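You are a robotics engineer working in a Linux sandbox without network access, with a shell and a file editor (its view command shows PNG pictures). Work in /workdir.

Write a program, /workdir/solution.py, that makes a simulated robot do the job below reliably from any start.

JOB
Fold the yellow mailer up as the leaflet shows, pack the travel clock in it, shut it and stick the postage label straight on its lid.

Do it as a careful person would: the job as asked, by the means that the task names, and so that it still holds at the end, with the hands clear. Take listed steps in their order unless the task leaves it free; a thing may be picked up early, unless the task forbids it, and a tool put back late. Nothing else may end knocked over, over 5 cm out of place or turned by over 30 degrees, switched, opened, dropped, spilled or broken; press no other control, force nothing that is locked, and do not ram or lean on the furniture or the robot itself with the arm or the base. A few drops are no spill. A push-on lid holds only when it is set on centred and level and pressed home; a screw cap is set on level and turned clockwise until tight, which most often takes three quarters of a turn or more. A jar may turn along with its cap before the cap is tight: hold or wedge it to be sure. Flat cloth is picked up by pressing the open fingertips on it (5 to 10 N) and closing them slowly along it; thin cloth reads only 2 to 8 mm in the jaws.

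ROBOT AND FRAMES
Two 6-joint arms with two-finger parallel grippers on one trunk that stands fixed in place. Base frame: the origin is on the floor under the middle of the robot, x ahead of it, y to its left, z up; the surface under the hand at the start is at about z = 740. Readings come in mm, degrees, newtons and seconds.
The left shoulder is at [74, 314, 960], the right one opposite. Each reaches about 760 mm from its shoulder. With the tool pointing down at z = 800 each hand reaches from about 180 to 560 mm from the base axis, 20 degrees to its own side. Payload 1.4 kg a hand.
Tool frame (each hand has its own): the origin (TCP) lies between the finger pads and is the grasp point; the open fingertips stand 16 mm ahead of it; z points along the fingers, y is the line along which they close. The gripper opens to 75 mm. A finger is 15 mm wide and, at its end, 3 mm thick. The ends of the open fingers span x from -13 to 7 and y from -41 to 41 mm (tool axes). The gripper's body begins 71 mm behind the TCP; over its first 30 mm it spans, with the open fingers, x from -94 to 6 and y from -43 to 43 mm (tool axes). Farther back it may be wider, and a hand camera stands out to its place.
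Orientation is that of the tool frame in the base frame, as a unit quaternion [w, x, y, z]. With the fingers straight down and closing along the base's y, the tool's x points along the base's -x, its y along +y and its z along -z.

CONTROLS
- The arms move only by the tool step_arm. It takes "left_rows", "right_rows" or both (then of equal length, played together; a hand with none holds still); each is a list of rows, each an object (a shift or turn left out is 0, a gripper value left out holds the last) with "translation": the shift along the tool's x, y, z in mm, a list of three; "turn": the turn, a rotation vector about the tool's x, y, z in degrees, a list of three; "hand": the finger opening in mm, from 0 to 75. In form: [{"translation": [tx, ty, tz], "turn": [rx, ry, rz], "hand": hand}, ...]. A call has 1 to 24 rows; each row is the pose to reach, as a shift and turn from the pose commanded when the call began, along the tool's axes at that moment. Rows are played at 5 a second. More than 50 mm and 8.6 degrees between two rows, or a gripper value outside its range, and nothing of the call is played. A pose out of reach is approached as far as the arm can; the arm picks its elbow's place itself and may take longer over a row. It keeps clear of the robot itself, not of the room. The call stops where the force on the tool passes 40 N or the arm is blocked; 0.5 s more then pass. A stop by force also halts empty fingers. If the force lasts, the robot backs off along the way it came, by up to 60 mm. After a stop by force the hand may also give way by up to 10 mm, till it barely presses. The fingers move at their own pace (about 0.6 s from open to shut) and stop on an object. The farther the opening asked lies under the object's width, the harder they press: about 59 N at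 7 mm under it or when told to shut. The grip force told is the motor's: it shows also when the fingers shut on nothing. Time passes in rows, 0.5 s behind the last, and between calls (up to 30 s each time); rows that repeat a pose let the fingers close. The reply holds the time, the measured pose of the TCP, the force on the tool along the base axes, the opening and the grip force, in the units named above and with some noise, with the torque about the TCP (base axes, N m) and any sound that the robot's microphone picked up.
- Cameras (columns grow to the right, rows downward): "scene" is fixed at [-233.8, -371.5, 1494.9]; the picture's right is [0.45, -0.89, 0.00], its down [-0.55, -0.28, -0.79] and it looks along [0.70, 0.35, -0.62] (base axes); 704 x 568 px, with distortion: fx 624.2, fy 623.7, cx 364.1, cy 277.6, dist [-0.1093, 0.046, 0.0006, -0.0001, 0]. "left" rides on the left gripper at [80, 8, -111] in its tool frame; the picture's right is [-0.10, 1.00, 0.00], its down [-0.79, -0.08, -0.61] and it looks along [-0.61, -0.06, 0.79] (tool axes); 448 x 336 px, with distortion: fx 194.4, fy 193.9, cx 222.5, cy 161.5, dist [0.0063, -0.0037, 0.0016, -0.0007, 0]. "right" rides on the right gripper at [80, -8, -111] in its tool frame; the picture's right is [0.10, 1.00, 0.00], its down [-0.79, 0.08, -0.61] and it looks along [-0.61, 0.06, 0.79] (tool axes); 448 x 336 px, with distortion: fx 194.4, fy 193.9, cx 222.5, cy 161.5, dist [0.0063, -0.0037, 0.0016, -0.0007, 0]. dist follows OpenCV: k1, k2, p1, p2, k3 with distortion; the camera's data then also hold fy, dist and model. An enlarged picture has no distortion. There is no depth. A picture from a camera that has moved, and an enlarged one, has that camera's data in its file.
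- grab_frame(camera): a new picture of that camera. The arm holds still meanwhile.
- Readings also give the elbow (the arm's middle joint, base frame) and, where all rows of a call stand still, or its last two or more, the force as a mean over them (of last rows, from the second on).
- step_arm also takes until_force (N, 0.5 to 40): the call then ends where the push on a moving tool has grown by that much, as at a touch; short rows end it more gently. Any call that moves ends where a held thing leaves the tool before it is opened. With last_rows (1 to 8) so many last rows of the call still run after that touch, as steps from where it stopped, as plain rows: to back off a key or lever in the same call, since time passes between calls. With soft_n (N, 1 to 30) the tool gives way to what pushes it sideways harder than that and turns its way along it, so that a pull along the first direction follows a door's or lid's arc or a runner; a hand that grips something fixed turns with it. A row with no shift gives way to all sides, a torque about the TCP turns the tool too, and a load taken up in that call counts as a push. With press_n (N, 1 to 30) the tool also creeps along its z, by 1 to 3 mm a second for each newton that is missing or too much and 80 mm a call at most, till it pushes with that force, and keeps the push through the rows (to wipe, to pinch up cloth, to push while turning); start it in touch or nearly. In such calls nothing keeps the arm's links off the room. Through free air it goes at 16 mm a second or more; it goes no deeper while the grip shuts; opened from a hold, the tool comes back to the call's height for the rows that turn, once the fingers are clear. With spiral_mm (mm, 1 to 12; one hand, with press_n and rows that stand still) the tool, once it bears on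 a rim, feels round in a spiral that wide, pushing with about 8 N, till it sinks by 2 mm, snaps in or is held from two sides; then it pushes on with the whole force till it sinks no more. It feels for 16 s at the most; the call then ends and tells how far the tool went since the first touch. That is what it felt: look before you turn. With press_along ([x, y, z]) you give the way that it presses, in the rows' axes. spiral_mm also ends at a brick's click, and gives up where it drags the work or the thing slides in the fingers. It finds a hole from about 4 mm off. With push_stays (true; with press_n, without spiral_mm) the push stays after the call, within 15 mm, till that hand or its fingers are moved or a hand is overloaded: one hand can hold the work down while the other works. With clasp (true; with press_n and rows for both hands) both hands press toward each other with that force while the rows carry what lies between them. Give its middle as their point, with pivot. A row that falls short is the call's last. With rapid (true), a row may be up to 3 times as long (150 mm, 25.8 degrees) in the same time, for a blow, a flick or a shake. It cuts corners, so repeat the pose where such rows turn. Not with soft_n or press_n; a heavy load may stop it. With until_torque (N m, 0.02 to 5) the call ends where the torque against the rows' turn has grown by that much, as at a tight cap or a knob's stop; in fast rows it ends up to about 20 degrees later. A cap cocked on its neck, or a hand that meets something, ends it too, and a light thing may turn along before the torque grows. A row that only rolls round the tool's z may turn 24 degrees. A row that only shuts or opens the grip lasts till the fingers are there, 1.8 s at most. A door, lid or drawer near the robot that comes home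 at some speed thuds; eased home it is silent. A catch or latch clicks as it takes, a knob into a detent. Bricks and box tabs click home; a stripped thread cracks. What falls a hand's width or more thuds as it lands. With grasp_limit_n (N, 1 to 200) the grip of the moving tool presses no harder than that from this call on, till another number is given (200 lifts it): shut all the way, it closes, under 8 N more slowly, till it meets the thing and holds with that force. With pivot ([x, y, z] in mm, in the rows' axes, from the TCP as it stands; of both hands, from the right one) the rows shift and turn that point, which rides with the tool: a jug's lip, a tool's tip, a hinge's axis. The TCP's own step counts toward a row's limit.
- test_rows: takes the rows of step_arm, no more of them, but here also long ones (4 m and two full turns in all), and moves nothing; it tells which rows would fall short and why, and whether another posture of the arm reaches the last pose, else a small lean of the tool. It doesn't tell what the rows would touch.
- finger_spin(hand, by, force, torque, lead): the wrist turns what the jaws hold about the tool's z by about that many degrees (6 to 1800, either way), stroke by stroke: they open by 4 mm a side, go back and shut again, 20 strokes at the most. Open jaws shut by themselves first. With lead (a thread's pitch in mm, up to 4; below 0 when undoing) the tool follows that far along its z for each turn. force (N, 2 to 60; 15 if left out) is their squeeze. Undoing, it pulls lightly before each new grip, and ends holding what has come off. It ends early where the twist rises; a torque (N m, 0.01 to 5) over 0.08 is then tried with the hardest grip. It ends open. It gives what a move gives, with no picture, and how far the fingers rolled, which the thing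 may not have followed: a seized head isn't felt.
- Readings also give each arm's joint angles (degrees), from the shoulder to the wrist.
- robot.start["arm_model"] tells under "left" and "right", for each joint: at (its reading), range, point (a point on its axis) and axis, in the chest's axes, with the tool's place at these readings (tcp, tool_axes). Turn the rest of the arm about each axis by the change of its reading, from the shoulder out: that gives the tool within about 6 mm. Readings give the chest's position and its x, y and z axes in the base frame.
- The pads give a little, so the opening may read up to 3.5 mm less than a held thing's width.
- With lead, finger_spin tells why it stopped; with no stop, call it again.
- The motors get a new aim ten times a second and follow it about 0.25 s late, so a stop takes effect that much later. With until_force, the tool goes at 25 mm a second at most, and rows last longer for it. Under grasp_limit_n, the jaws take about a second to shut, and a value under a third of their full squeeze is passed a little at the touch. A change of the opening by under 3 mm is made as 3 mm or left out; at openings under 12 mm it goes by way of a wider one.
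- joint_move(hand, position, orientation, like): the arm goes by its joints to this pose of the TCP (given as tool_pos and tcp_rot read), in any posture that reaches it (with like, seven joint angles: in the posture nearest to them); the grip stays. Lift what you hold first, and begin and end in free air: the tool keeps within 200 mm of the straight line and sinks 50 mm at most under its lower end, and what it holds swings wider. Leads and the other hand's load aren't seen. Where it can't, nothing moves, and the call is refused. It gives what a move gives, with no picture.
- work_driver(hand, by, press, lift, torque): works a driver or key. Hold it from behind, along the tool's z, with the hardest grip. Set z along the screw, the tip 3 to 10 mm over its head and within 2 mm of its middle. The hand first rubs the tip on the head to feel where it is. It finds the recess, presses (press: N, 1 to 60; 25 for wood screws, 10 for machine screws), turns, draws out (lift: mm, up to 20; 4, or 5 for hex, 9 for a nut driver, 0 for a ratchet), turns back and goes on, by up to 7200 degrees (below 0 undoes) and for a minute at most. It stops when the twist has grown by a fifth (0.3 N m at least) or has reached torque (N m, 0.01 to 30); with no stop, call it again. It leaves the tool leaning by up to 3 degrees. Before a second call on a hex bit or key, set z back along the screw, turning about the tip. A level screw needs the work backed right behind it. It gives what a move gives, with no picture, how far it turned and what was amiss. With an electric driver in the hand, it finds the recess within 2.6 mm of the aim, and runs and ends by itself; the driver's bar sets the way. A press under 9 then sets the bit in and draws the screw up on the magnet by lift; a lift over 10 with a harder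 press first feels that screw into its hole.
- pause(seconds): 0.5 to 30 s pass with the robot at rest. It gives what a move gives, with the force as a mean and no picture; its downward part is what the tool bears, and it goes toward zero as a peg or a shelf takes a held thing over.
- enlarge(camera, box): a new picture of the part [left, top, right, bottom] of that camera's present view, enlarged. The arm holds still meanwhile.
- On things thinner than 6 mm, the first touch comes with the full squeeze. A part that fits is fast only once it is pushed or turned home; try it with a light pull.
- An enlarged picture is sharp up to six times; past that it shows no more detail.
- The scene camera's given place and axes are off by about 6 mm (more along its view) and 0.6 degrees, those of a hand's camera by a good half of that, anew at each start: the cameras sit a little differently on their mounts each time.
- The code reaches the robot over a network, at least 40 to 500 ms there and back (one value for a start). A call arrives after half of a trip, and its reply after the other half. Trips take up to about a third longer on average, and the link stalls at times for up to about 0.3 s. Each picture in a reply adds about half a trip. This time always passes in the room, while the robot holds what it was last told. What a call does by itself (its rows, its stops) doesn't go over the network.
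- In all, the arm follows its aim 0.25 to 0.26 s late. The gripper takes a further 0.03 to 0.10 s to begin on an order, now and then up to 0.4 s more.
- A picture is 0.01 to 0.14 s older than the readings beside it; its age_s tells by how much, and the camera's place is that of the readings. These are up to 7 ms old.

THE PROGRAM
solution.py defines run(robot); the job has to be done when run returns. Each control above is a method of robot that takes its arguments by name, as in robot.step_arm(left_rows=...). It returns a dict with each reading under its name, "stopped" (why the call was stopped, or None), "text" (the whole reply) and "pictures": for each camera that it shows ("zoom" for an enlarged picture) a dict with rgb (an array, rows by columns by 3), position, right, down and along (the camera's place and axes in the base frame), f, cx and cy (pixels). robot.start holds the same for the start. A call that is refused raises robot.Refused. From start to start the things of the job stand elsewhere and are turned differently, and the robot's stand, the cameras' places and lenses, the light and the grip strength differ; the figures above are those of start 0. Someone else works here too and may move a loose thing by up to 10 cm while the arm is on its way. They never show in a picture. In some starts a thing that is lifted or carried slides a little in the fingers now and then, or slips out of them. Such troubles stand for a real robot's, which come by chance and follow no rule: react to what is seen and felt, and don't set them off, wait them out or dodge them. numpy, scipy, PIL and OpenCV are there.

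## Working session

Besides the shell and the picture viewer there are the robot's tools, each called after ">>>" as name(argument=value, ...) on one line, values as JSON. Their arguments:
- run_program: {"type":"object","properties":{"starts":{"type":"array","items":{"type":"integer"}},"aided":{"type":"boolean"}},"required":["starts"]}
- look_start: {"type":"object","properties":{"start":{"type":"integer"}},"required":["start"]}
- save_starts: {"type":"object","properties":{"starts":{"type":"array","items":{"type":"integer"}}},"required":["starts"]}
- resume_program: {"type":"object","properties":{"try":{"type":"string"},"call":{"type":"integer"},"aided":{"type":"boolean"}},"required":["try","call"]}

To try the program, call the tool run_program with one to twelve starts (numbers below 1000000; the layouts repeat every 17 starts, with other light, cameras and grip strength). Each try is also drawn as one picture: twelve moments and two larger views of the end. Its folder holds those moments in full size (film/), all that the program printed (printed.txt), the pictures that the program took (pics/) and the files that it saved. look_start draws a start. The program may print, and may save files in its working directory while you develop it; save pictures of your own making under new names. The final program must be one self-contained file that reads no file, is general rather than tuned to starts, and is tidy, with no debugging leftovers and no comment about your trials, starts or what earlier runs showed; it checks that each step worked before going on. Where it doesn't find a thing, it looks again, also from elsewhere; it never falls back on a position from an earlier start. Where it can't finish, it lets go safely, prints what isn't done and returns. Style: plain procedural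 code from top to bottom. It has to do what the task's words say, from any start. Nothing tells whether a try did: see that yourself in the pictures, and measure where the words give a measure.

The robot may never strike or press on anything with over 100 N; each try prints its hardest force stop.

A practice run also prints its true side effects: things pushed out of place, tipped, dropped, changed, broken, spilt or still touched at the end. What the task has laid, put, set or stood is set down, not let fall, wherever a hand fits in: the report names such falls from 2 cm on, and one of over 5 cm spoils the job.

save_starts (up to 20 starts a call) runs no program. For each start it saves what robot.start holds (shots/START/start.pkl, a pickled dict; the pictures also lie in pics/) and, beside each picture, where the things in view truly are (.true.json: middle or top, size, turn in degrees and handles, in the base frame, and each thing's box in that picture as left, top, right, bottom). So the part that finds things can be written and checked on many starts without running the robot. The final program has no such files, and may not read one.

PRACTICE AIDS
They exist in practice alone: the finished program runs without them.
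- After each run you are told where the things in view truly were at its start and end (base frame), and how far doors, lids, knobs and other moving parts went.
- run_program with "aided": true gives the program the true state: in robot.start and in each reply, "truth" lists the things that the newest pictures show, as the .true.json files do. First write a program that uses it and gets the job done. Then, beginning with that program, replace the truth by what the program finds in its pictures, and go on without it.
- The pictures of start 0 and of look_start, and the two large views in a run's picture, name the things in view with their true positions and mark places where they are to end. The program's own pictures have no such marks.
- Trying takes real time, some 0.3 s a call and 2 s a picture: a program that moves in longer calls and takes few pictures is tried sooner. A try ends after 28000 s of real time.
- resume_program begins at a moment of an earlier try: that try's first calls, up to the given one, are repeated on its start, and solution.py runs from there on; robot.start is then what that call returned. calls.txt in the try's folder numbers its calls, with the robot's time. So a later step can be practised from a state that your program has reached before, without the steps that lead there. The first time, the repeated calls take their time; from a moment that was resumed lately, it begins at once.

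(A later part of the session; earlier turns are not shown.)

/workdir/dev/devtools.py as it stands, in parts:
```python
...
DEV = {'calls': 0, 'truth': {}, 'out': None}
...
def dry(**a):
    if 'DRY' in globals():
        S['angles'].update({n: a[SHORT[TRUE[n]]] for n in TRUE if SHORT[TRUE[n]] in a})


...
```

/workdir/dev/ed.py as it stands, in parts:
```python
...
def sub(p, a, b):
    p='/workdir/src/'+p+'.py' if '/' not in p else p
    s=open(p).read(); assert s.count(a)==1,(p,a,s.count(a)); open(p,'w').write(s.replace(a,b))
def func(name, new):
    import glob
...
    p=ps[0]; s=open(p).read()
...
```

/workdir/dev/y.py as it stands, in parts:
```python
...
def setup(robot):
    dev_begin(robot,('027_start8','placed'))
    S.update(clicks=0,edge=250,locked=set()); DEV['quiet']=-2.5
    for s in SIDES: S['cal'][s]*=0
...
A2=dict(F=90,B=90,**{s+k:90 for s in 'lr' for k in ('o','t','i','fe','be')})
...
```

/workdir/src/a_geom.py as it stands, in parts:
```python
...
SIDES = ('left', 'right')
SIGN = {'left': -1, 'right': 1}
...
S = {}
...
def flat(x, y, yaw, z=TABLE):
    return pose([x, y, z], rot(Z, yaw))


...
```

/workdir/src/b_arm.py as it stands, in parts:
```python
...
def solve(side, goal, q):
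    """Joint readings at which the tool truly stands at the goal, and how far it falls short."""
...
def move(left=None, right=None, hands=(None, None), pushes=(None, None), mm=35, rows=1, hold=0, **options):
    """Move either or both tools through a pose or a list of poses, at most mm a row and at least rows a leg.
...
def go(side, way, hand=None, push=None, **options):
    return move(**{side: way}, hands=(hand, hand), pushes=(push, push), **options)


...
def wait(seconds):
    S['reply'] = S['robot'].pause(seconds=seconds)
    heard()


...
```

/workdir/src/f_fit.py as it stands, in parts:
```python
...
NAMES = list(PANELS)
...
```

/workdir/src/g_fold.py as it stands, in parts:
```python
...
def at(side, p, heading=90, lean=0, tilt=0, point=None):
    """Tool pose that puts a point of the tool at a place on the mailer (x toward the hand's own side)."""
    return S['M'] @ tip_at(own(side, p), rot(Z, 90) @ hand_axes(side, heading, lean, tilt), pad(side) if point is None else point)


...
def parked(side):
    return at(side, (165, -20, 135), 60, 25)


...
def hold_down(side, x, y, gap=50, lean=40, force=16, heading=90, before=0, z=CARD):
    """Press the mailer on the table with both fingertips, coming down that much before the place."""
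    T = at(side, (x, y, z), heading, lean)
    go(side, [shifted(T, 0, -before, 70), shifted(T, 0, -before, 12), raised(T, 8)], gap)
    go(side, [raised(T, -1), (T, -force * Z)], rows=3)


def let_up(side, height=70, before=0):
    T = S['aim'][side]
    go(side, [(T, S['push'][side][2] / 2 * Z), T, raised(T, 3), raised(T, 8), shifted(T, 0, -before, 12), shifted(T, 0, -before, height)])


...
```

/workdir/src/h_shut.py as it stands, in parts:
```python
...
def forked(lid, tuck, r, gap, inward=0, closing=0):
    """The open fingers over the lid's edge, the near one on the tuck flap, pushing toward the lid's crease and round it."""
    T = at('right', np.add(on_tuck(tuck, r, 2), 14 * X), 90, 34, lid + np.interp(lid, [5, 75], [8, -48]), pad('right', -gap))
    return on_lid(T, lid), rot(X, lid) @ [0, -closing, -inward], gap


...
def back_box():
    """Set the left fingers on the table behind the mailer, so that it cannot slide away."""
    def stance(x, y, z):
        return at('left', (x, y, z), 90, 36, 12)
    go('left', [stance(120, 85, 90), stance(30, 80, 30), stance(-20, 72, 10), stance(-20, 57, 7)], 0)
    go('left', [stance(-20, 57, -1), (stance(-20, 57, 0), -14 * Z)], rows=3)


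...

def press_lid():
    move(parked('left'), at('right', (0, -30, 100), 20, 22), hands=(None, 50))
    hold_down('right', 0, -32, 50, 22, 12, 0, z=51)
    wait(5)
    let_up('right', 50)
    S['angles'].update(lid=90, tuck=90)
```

```bash
cd /workdir && cat dev/devtools.py dev/f.py dev/x.py dev/t.py dev/r.py dev/ed.py
```

```text
import pickle, os, sys, time
np.set_printoptions(suppress=True, precision=2, linewidth=200)
DEV = {'calls': 0, 'truth': {}, 'out': None}
SHORT = {'front wall': 'F', 'back wall': 'B', 'lid': 'L', 'tuck flap': 'T'}
for _s in ('left', 'right'):
    for _n, _k in (('outer wall', 'o'), ('wall top', 't'), ('inner wall', 'i'), ('front ear', 'fe'), ('back ear', 'be'), ('lid wing', 'w')):
        SHORT[_s + ' ' + _n] = _s[0] + _k


STAGES = 'calibrate slide_blank slide_box move_clock raise_wing break_creases set_back_wall set_front_wall fold_ears raise_side_wall roll_side_wall pinch_side_wall seat_tab lock_side_wall inspect fold_wing bend_tuck fork_tuck lower_lid press_lid take_clock pack_clock take_label lay_label'


def note(*a):
    if DEV['out'] is None:
        DEV['out'] = open('notes.txt', 'a')
    print(*a, file=DEV['out'], flush=True)


class Spy:
    def __init__(self, robot):
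        self.robot = robot; self.start = robot.start; self.Refused = robot.Refused
        self.take(robot.start)

    def take(self, r):
        DEV['truth'] = {t['name']: t for t in r.get('truth', [])}
        DEV.setdefault('seen', {}).update(DEV['truth'])
        DEV.setdefault('things', {}).update({n: t for n, t in DEV['truth'].items() if n in ('travel clock', 'label feeder', 'postage label')})

    def __getattr__(self, name):
        def call(**kw):
            r = getattr(self.robot, name)(**kw)
            DEV['calls'] += 1
            self.take(r)
            return r
        return call


def truth_text():
    T = DEV['truth']
    if 'yellow mailer' not in T:
        return ''
    m = T['yellow mailer']
    head = 'M %g %g %g y%g t%g ' % (*m['centre'], m['yaw'], m['tilt'])
    head, DEV['head'] = head if head != DEV.get('head') else '', head
    last, out = DEV.setdefault('last', {}), []
    for n, k in SHORT.items():
        if 'yellow mailer ' + n in T and abs(T['yellow mailer ' + n]['now'] - last.get(k, 0)) > DEV.get('step', 1.5):
            last[k] = T['yellow mailer ' + n]['now']; out.append('%s=%d' % (k, round(last[k])))
    return head + '| ' + ' '.join(out)


def truth_M():
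    m = DEV['truth']['yellow mailer']
    return flat(m['centre'][0], m['centre'][1], m['yaw'])


def heard():
    r = S['reply']
    known = ('time', 'left_', 'right_', 'chest', 'left joints allow', 'right joints allow')
    extra = [l for l in r['text'].split('\n') if not l.startswith(known)]
    if 'M' in S:
        Mi = inv(S['M'])
        o = '#%d t%.0f ' % (DEV['calls'], r['time'])
        for side in SIDES:
            P = DEV.get('point', {}).get(side, TIP)
            p = apply(Mi @ tool(side), P)
            moved = np.linalg.norm(p - DEV.get(side, 0)) > 2 or np.abs(S['cmd'][side] - DEV.get(side + 'c', 0)).max() > .01 or abs(opening(side) - DEV.get(side + 'o', 0)) > .5
            if moved:
                DEV[side] = p; DEV[side + 'c'] = S['cmd'][side]; DEV[side + 'o'] = opening(side)
                o += '%s(%.0f %.0f %.0f) e(%.0f %.0f %.0f) f(%.0f %.0f %.0f) o%.1f ' % (side[0].upper(), *p, *(p - apply(Mi @ S['aim'][side], P)), *felt(side), opening(side))
        note(o.replace('-0 ','0 ').replace('-0)','0)'), truth_text(), warnings(), *extra)
    if DEV.get('strict') and (r['stopped'] and 'held thing' not in r['stopped'] or 'out of reach' in r['text']):
        raise SystemExit('stopped')


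def keep(view):
    d = {k: v for k, v in view.items()}
    d['rgb'] = cv2.imencode('.png', view['rgb'])[1]
    d['truth'] = DEV['truth']; d['M'] = S.get('M'); d['angles'] = dict(S.get('angles', {}))
    os.makedirs('views', exist_ok=True)
    pickle.dump(d, open('views/%04d_%s.pkl' % (DEV['calls'], view['name']), 'wb'))


def shot(centre=(0, 0, 30), size=170, hands=()):
    v = dict(S['scene0']); v['pose'] = camera_pose(v)
    c = apply(S['M'], centre); q = project(v, c); w = size * v['f'] / np.linalg.norm(c - v['pose'][:3, 3])
    look('scene', [max(0, q[0] - w), max(0, q[1] - .8 * w), min(704, q[0] + w), min(568, q[1] + .8 * w)])
    for h in hands:
        look(h)


def checkpoint(name):
    state = {k: v for k, v in S.items() if k != 'robot'}
    state['reply'] = {k: v for k, v in S['reply'].items() if k != 'pictures'}
    pickle.dump((state, DEV['calls'], S['robot'].start), open('cp_%s.pkl' % name, 'wb'))


def staged(f):
    def g(*a, **k):
        r = f(*a, **k)
        checkpoint(DEV['calls'])
        if 'DRY' not in globals():
            note('==', f.__name__, *[v for v in a if isinstance(v, str)], DEV['calls'], r if isinstance(r, (int, float)) else '')
        return r
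    g.__name__ = f.__name__
    return g


def dev_begin(robot, restore=None):
    spy = Spy(robot)
    for n in STAGES.split():
        if n in globals():
            globals()[n] = staged(globals()[n])
    if restore:
        state, DEV['calls'], spy.start = pickle.load(open('/workdir/runs/%s/cp_%s.pkl' % restore, 'rb'))
        S.update(state); S['robot'] = spy
    else:
        begin(spy)
        S['scene0'] = robot.start['pictures']['scene']


def zoom(side, p, size=40):
    v = dict(S['robot'].start['pictures'][side])
    v['pose'] = camera_pose(v) if side == 'scene' else tool(side) @ twist(S['cal'][side][12:18]) @ S['mount'][side]
    c = apply(S['M'], p); q = project(v, c); w = max(size * v['f'] / np.linalg.norm(c - v['pose'][:3, 3]), 20)
    H, W = v['rgb'].shape[:2]
    w = min(w, W / 2 - 1)
    q = np.clip(q, [w, .75 * w], [W - w, H - .75 * w])
    return look(side, [q[0] - w, q[1] - .75 * w, q[0] + w, q[1] + .75 * w])


TRUE = {'front': 'front wall', 'back': 'back wall', 'lid': 'lid', 'tuck': 'tuck flap'}
for _s in ('left', 'right'):
    for _n, _k in (('outer wall', 'outer'), ('wall top', 'top'), ('inner wall', 'inner'), ('front ear',) * 2, ('back ear',) * 2, ('lid wing', 'wing')):
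        TRUE[_s + ' ' + _k] = _s + ' ' + _n


def fitted(score, stray, D):
    T = DEV.get('seen', {}); last = DEV.setdefault('fit', {}); out = []
    for n, a in S['angles'].items():
        t = T.get('yellow mailer ' + TRUE[n], {}).get('now')
        if abs(a - last.get(n, 0)) > 4 or t is not None and abs(t - a) > 6 and n not in S['locked']:
            last[n] = a; out.append('%s=%.0f/%s' % (SHORT[TRUE[n]], a, '' if t is None else round(t)))
    note('  fit %.2f s%.3f d(%.0f %.0f %.1f)' % (score, stray, *D[:2, 3], yaw_of(D)), *out)


def felt(side):
    q = joints(side)
    T, p, a = chain(side, q)
    goal = T @ inv(read_pose(side)) @ S['cmd'][side]
    c = q.copy()
    for _ in range(5):
        U, p2, a2 = chain(side, c)
        c += np.linalg.lstsq(np.c_[np.radians(np.cross(a2, U[:3, 3] - p2)), a2].T, np.r_[goal[:3, 3] - U[:3, 3], rotvec(goal[:3, :3] @ U[:3, :3].T)], rcond=1e-3)[0]
    behind = c - q - S['lag'][side][1] * weight_torque(side, q) - S['lag'][side][2] - S['lag'][side][0] * S['way'][side]
    give = np.degrees(np.cross(a, apply(T, TIP) - p) / 1000 / STIFFNESS[:, None])
    return S['M'][:3, :3].T @ np.linalg.lstsq(give, behind, rcond=None)[0]


def cloud(gap):
    key = ('cloud', round(gap))
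    if key not in DEV:
        out = []
        for part in hand_parts(gap):
            c = part.reshape(2, 2, 2, 3)
            n = [2 + int(np.linalg.norm(np.diff(c, axis=k), axis=3).max() / 9) for k in range(3)]
            w = [np.c_[1 - np.linspace(0, 1, k), np.linspace(0, 1, k)] for k in n]
            g = np.einsum('ia,jb,kc,abcd->ijkd', *w, c)
            m = np.ones(n, bool); m[1:-1, 1:-1, 1:-1] = False
            out.append(g[m])
        DEV[key] = np.concatenate(out)
    return DEV[key]


def warn(key, value):
    w = DEV.setdefault('warn', {})
    w[key] = min(w.get(key, 1e9), value)


def warnings():
    return ' '.join('!%s=%.0f' % kv for kv in DEV.pop('warn', {}).items())


def planned(goals):
    from scipy.spatial import cKDTree
    P = {}
    for side in SIDES:
        T, gap = goals[side][:2] if side in goals else (S['aim'][side], None)
        gap = S['hand'][side] if gap is None else gap
        c = cloud(gap)
        U, p, a = true_chain(side, S['q'][side], S['cal'][side], weight_torque(side, S['q'][side]))
        push = goals[side][2] if side in goals else S['push'][side]
        Uc, pc, ac = chain(side, S['q'][side] + np.degrees(np.cross(a, apply(U, TIP) - p) @ push / 1000 / STIFFNESS))
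        ball = np.array([unit(v) for v in np.random.RandomState(0).randn(40, 3)]) * 45
        pm, am = (pc, ac) if side in goals else chain(side, S['q'][side])[1:]
        ax = -SIGN[side] * am[4]; e = unit(np.cross(ax, [.3, .2, 1])); g = np.cross(ax, e)
        motor = [pm[4] + h * ax + k * (cosd(t) * e + sind(t) * g) for h in (-30, 5, 38) for t in range(0, 360, 20) for k in (38, 19)]
        P[side] = np.concatenate([apply(T, c), motor] + [ball + x for x in (p[3], (p[3] + p[4]) / 2, (2 * p[3] + p[2]) / 3)])
        if side in goals:
            short = np.linalg.norm(untwist(inv(U) @ T))
            if short > 2:
                warn(side[0] + 'short', -short)
            low = P[side][:len(c)][c[:, 2] < -30, 2].min() - TABLE
            if low < 10:
                warn(side[0] + 'table', low)
            C = apply(Uc, c)
            x = np.r_[C[C[:, 2] < 845, 0], 999].min()
            if x < 160:
                warn(side[0] + 'slab', x)
            if 'DRY' in globals():
                from scipy.spatial import ConvexHull
                if ('hull', round(gap)) not in DEV:
                    DEV['hull', round(gap)] = [ConvexHull(part).equations for part in hand_parts(gap)]
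                for name, U in panel_poses(S['angles']).items():
                    if ('grid', name) not in DEV:
                        r, k = np.nonzero(PANEL_MAP[::3, ::3] == NAMES.index(name))
                        DEV['grid', name] = np.c_[k * 3 - 250, r * 3 - 250, np.full(len(r), 1.5)]
                    g = apply(inv(T) @ S['M'] @ U, DEV['grid', name])
                    depth = min((g @ e[:, :3].T + e[:, 3]).max(1).min() for e in DEV['hull', round(gap)])
                    if depth < 1.5:
                        warn(side[0] + ':' + (SHORT[TRUE[name]] if name in TRUE else name), depth)
            for name, t in DEV.get('things', {}).items():
                d = np.linalg.norm(np.maximum(np.abs(apply(inv(flat(*t['centre'][:2], t['yaw'], t['centre'][2])), P[side])) - np.array(t['size']) / 2, 0), axis=1).min()
                if d < 10:
                    warn(side[0] + name.split()[1], d)
    dd, ii = cKDTree(P['left']).query(P['right'], distance_upper_bound=30)
    d = dd.min()
    if d < 14:
        if DEV.get('where'):
            print('   near', apply(inv(S['M']), P['right'][dd.argmin()]), len(P['left']) - ii[dd.argmin()], len(dd) - dd.argmin())
        warn('hands', d)


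def okay(side, T, gap=0, floor=8):
    c = hand_parts(gap).reshape(-1, 3)
    return apply(T, c[c[:, 2] < -30])[:, 2].min() > TABLE + floor and wrist_points(side, T, gap) is not None


def span(values, test):
    good = [v for v in values if test(v)]
    return '%d..%d' % (good[0], good[-1]) if good else '-'




def dry(**a):
    if 'DRY' in globals():
        S['angles'].update({n: a[SHORT[TRUE[n]]] for n in TRUE if SHORT[TRUE[n]] in a})


def full(robot):
    spy = Spy(robot)
    for n in STAGES.split():
        globals()[n] = staged(globals()[n])
    DEV['step'] = 2
    DEV['point'] = {s: pad(s) for s in SIDES}
    S['scene0'] = robot.start['pictures']['scene']
    main(spy)


main = run
run = full
def run(robot):
    dev_begin(robot,('074_start12','seat'))
    DEV['point'] = {s: pad(s) for s in SIDES}; DEV['step']=.8
    side,other='right','left'
    go(side, (S['aim'][side], -14 * Z), rows=3, grasp_limit_n=50)
    for a in (4, 8, 12, 16, 20, 24):
        go(side, (seating(side, a), own(side, (3, 0, -26))), rows=2)
        note(S['reply']['right_force'],S['reply']['right_gripper_force'])
    go(side, (S['aim'][side], -3 * Z), rows=4)
    go(side, (S['aim'][side], -3 * Z), 29, rows=3)
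    go(side, seating(side, 20, 34), 42, rows=2, grasp_limit_n=200)
    go(side, [at(side, (84, -5, 40), 0, 34, -5), at(side, (86, -5, 75), 0, 34)], 50)
def run(robot):
    dev_begin(robot,('027_start8','placed'))
    S.update(angles=dict.fromkeys(NAMES[1:], 0),clicks=0,edge=270,locked=set(),M=flat(330,50,-90),place=flat(365,50,-90)); DEV['quiet']=-2.5
    raise_walls(); close_sides(); pack(); shut(); stick_label()
    pickle.dump(DEV['rec'],open('/tmp/rec.pkl','wb'))
def feas(name, f, angles, xs=range(350,451,20), ys=(20,60,110,160,190), yaw=-90):
    global planned
    rec={}
    def planned(goals):
        for side,(T,gap,push) in goals.items():
            gap=S['hand'][side] if gap is None else gap
            q=S['q'][side]; U,p,a=true_chain(side,q,S['cal'][side],weight_torque(side,q))
            Uc=chain(side,q+np.degrees(np.cross(a,apply(U,TIP)-p)@push/1000/STIFFNESS))[0]
            C=apply(Uc,hand_parts(gap).reshape(-1,3))
            rec['slab']=min(rec.get('slab',299),np.r_[C[C[:,2]<850,0],299].min())
            rec['short']=max(rec.get('short',0),np.linalg.norm(untwist(inv(U)@T)))
            rec['j3']=min(rec.get('j3',999),q[2])
    print(name)
    for y in ys:
        o=' y%3d'%y
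        for x in xs:
            S.update(angles={**dict.fromkeys(NAMES[1:],0)},M=flat(x,y,yaw),place=flat(x,y,yaw)); dry(**angles)
            for s in SIDES: S['q'][s]=solve(s,parked(s),[SIGN[s]*35,50,70,60,90,0])[0]; S['aim'][s]=parked(s); S['push'][s]=np.zeros(3)
            rec.clear(); f()
            o+=' |%d: %3d %2d %2s'%(x,rec['slab'],rec['j3'],'%d'%rec['short'] if rec['short']>2 else '')
        print(o)
def setup(robot):
    dev_begin(robot,('027_start8','placed'))
    S.update(clicks=0,edge=250,locked=set()); DEV['quiet']=-2.5
    for s in SIDES: S['cal'][s]*=0
A1=dict(F=70,B=72,lfe=80,lbe=80,rfe=80,rbe=80)
A2=dict(F=90,B=90,**{s+k:90 for s in 'lr' for k in ('o','t','i','fe','be')})
import re
def sub(p, a, b):
    p='/workdir/src/'+p+'.py' if '/' not in p else p
    s=open(p).read(); assert s.count(a)==1,(p,a,s.count(a)); open(p,'w').write(s.replace(a,b))
def func(name, new):
    import glob
    ps=[p for p in glob.glob('/workdir/src/*.py') if '\ndef %s('%name in open(p).read()]; assert len(ps)==1,(name,ps)
    p=ps[0]; s=open(p).read()
    i=s.index('\ndef %s('%name)+1; m=re.search(r'\n\n\n+(?=\S)',s[i:]); j=i+m.start() if m else len(s.rstrip('\n'))
    open(p,'w').write(s[:i]+new.strip('\n')+s[j:] if new else s[:i]+s[j:].lstrip('\n'))
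```

```bash
cd /workdir && time ./dry t
```

```text
raise_walls:78 attempt:27 set_back_wall:211 !r:rw=-3
close_sides:86 attempt:27 fold_ears:262 twist_wing:194 !l:lw=-4 !lshort=-2
close_sides:86 attempt:27 fold_ears:262 twist_wing:196 !l:lw=-3
close_sides:86 attempt:27 fold_ears:266 fold_ear:253 !l:lfe=-3
close_sides:86 attempt:27 fold_ears:266 fold_ear:253 !l:lbe=-3
close_sides:86 attempt:27 fold_ears:266 fold_ear:253 !r:rfe=-3
close_sides:86 attempt:27 fold_ears:266 fold_ear:253 !r:rbe=-3
close_sides:91 attempt:27 lock_side_wall:351 stand_wall:318 !r:rfe=-3
close_sides:91 attempt:27 lock_side_wall:353 pinch_side_wall:305 !l:li=-6
close_sides:91 attempt:27 lock_side_wall:353 pinch_side_wall:306 !l:li=-6
close_sides:91 attempt:27 lock_side_wall:358 stand_wall:318 !r:rfe=-3
close_sides:91 attempt:27 lock_side_wall:360 seat_tab:31 seat_tab:330 !l:li=-6
close_sides:91 attempt:27 lock_side_wall:360 seat_tab:31 seat_tab:332 !l:li=-7
close_sides:91 attempt:27 lock_side_wall:360 seat_tab:31 seat_tab:332 !l:li=-7
close_sides:91 attempt:27 lock_side_wall:360 seat_tab:31 seat_tab:332 !l:li=-6
close_sides:91 attempt:27 lock_side_wall:365 leave_side_wall:336 !l:lt=-3 !l:li=-4 !l:lfe=-3
close_sides:90 inspect:9 !l:T=-4
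close_sides:91 attempt:27 lock_side_wall:353 pinch_side_wall:305 !r:ri=-7
close_sides:91 attempt:27 lock_side_wall:353 pinch_side_wall:306 !r:ri=-6
close_sides:91 attempt:27 lock_side_wall:360 seat_tab:31 seat_tab:330 !r:ri=-6
close_sides:91 attempt:27 lock_side_wall:360 seat_tab:31 seat_tab:332 !r:ri=-7
close_sides:91 attempt:27 lock_side_wall:360 seat_tab:31 seat_tab:332 !r:ri=-6
close_sides:91 attempt:27 lock_side_wall:360 seat_tab:31 seat_tab:332 !r:ri=-7
close_sides:91 attempt:27 lock_side_wall:365 leave_side_wall:336 !r:ri=-4 !r:rfe=-3
shut:110 attempt:27 fold_wing:33 !l:lw=-4
shut:110 attempt:27 fold_wing:33 !r:rw=-4
shut:112 attempt:27 lower_lid:107 fork_tuck:85 !r:T=-3
shut:112 attempt:27 lower_lid:107 fork_tuck:85 !r:T=-3
shut:112 attempt:27 lower_lid:109 carry:99 !r:T=-6
shut:112 attempt:27 lower_lid:110 back_box:92 !l:L=-10
shut:112 attempt:27 lower_lid:110 back_box:93 !l:L=-10
shut:112 attempt:27 lower_lid:113 carry:99 !r:T=-4
shut:112 attempt:27 lower_lid:118 let_up:48 !l:L=-10 !l:T=-3
shut:112 attempt:27 lower_lid:119 !l:L=-8 !l:T=-4
shut:113 attempt:27 press_lid:125 hold_down:42 !hands=6
shut:113 attempt:27 press_lid:125 hold_down:43 !hands=3
shut:113 attempt:27 press_lid:127 let_up:48 !hands=3
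stick_label:120 lay_label:214 !hands=12
seconds 609.8
real	0m33.593s
user	0m33.668s
sys	0m0.108s
```

```bash
cd /workdir && cp dev/r.py dev/y.py && cat >> dev/y.py <<'E'
def run(robot):
    setup(robot); DEV['quiet']=5
    for y in (20,90):
      for lid in (20,26,36,52):
        S.update(angles={**dict.fromkeys(NAMES[1:],0)},M=flat(380,y,-90),place=flat(380,y,-90)); dry(**A2,L=lid,T=100,lw=83,rw=83)
        for s in SIDES: S['q'][s]=solve(s,parked(s),[SIGN[s]*35,50,70,60,90,0])[0]; S['aim'][s]=parked(s); S['push'][s]=np.zeros(3)
        print(y,lid); go('right',forked(lid,120,29,28)); print('-'); back_box()
E
./dry y
```

```text
20 20
 !r:L=-2 !r:T=-1 !r:rw=-1
-
back_box:92 !l:B=0 !l:L=-7 !hands=9
back_box:93 !l:B=-2 !l:L=-9 !hands=10
20 26
 !r:L=-2 !r:T=-1 !r:rw=-1
-
back_box:92 !l:B=0 !l:L=-4
back_box:93 !l:B=-2 !l:L=-6
20 36
 !r:L=1 !r:T=-1
-
back_box:92 !l:B=0 !l:L=0
back_box:93 !l:B=-2 !l:L=-3
20 52
 !r:T=-2 !r:L=0
-
back_box:92 !l:B=0 !l:L=0
back_box:93 !l:B=-2 !l:L=-2
90 20
 !r:L=-2 !r:T=-1 !r:rw=-1
-
back_box:92 !l:B=0 !l:L=-7 !hands=9
back_box:93 !l:B=-2 !l:L=-9 !hands=10
90 26
 !r:L=-2 !r:T=-1 !r:rw=-1
-
back_box:92 !l:B=0 !l:L=-4
back_box:93 !l:B=-2 !l:L=-6
90 36
 !r:L=1 !r:T=-1
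-
back_box:92 !l:B=0 !l:L=0
back_box:93 !l:B=-2 !l:L=-3
90 52
 !r:T=-2 !r:L=0
-
back_box:92 !l:B=0 !l:L=0
back_box:93 !l:B=-2 !l:L=-2
seconds 56.4
```

```bash
cd /workdir && python3 - <<'E'
import sys; sys.path.insert(0,'dev')
from ed import *
sub('h_shut',"return at('left', (x, y, z), 90, 36, 12)","return at('left', (x, y, z), 90, 36, 19)")
func('press_lid','''
def press_lid():
    move(at('left', (200, -20, 135), 60, 25), at('right', (0, -30, 100), 20, 22), hands=(None, 50))
    hold_down('right', 0, -32, 50, 22, 12, 0, z=51)
    wait(5)
    let_up('right', 50)
    S['angles'].update(lid=90, tuck=90)
''')
E
./dry y; ./dry t | tail -12
```

```text
20 20
 !r:L=-2 !r:T=-1 !r:rw=-1
-
back_box:92 !l:L=-1
back_box:93 !l:L=-2
20 26
 !r:L=-2 !r:T=-1 !r:rw=-1
-
back_box:93 !l:L=-0
20 36
 !r:L=1 !r:T=-1
-
20 52
 !r:T=-2 !r:L=0
-
90 20
 !r:L=-2 !r:T=-1 !r:rw=-1
-
back_box:92 !l:L=-1
back_box:93 !l:L=-2
90 26
 !r:L=-2 !r:T=-1 !r:rw=-1
-
back_box:93 !l:L=-0
90 36
 !r:L=1 !r:T=-1
-
90 52
 !r:T=-2 !r:L=0
-
seconds 56.4
close_sides:91 attempt:27 lock_side_wall:365 leave_side_wall:336 !r:ri=-4 !r:rfe=-3
shut:110 attempt:27 fold_wing:33 !l:lw=-4
shut:110 attempt:27 fold_wing:33 !r:rw=-4
shut:112 attempt:27 lower_lid:107 fork_tuck:85 !r:T=-3
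shut:112 attempt:27 lower_lid:107 fork_tuck:85 !r:T=-3
shut:112 attempt:27 lower_lid:109 carry:99 !r:T=-6
shut:112 attempt:27 lower_lid:110 back_box:92 !l:L=-10
shut:112 attempt:27 lower_lid:110 back_box:93 !l:L=-10
shut:112 attempt:27 lower_lid:113 carry:99 !r:T=-4
shut:112 attempt:27 lower_lid:118 let_up:48 !l:L=-10
stick_label:120 lay_label:214 !hands=12
seconds 609.8
```

```bash
cd /workdir && ./mk f
```

```text
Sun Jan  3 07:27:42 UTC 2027
```

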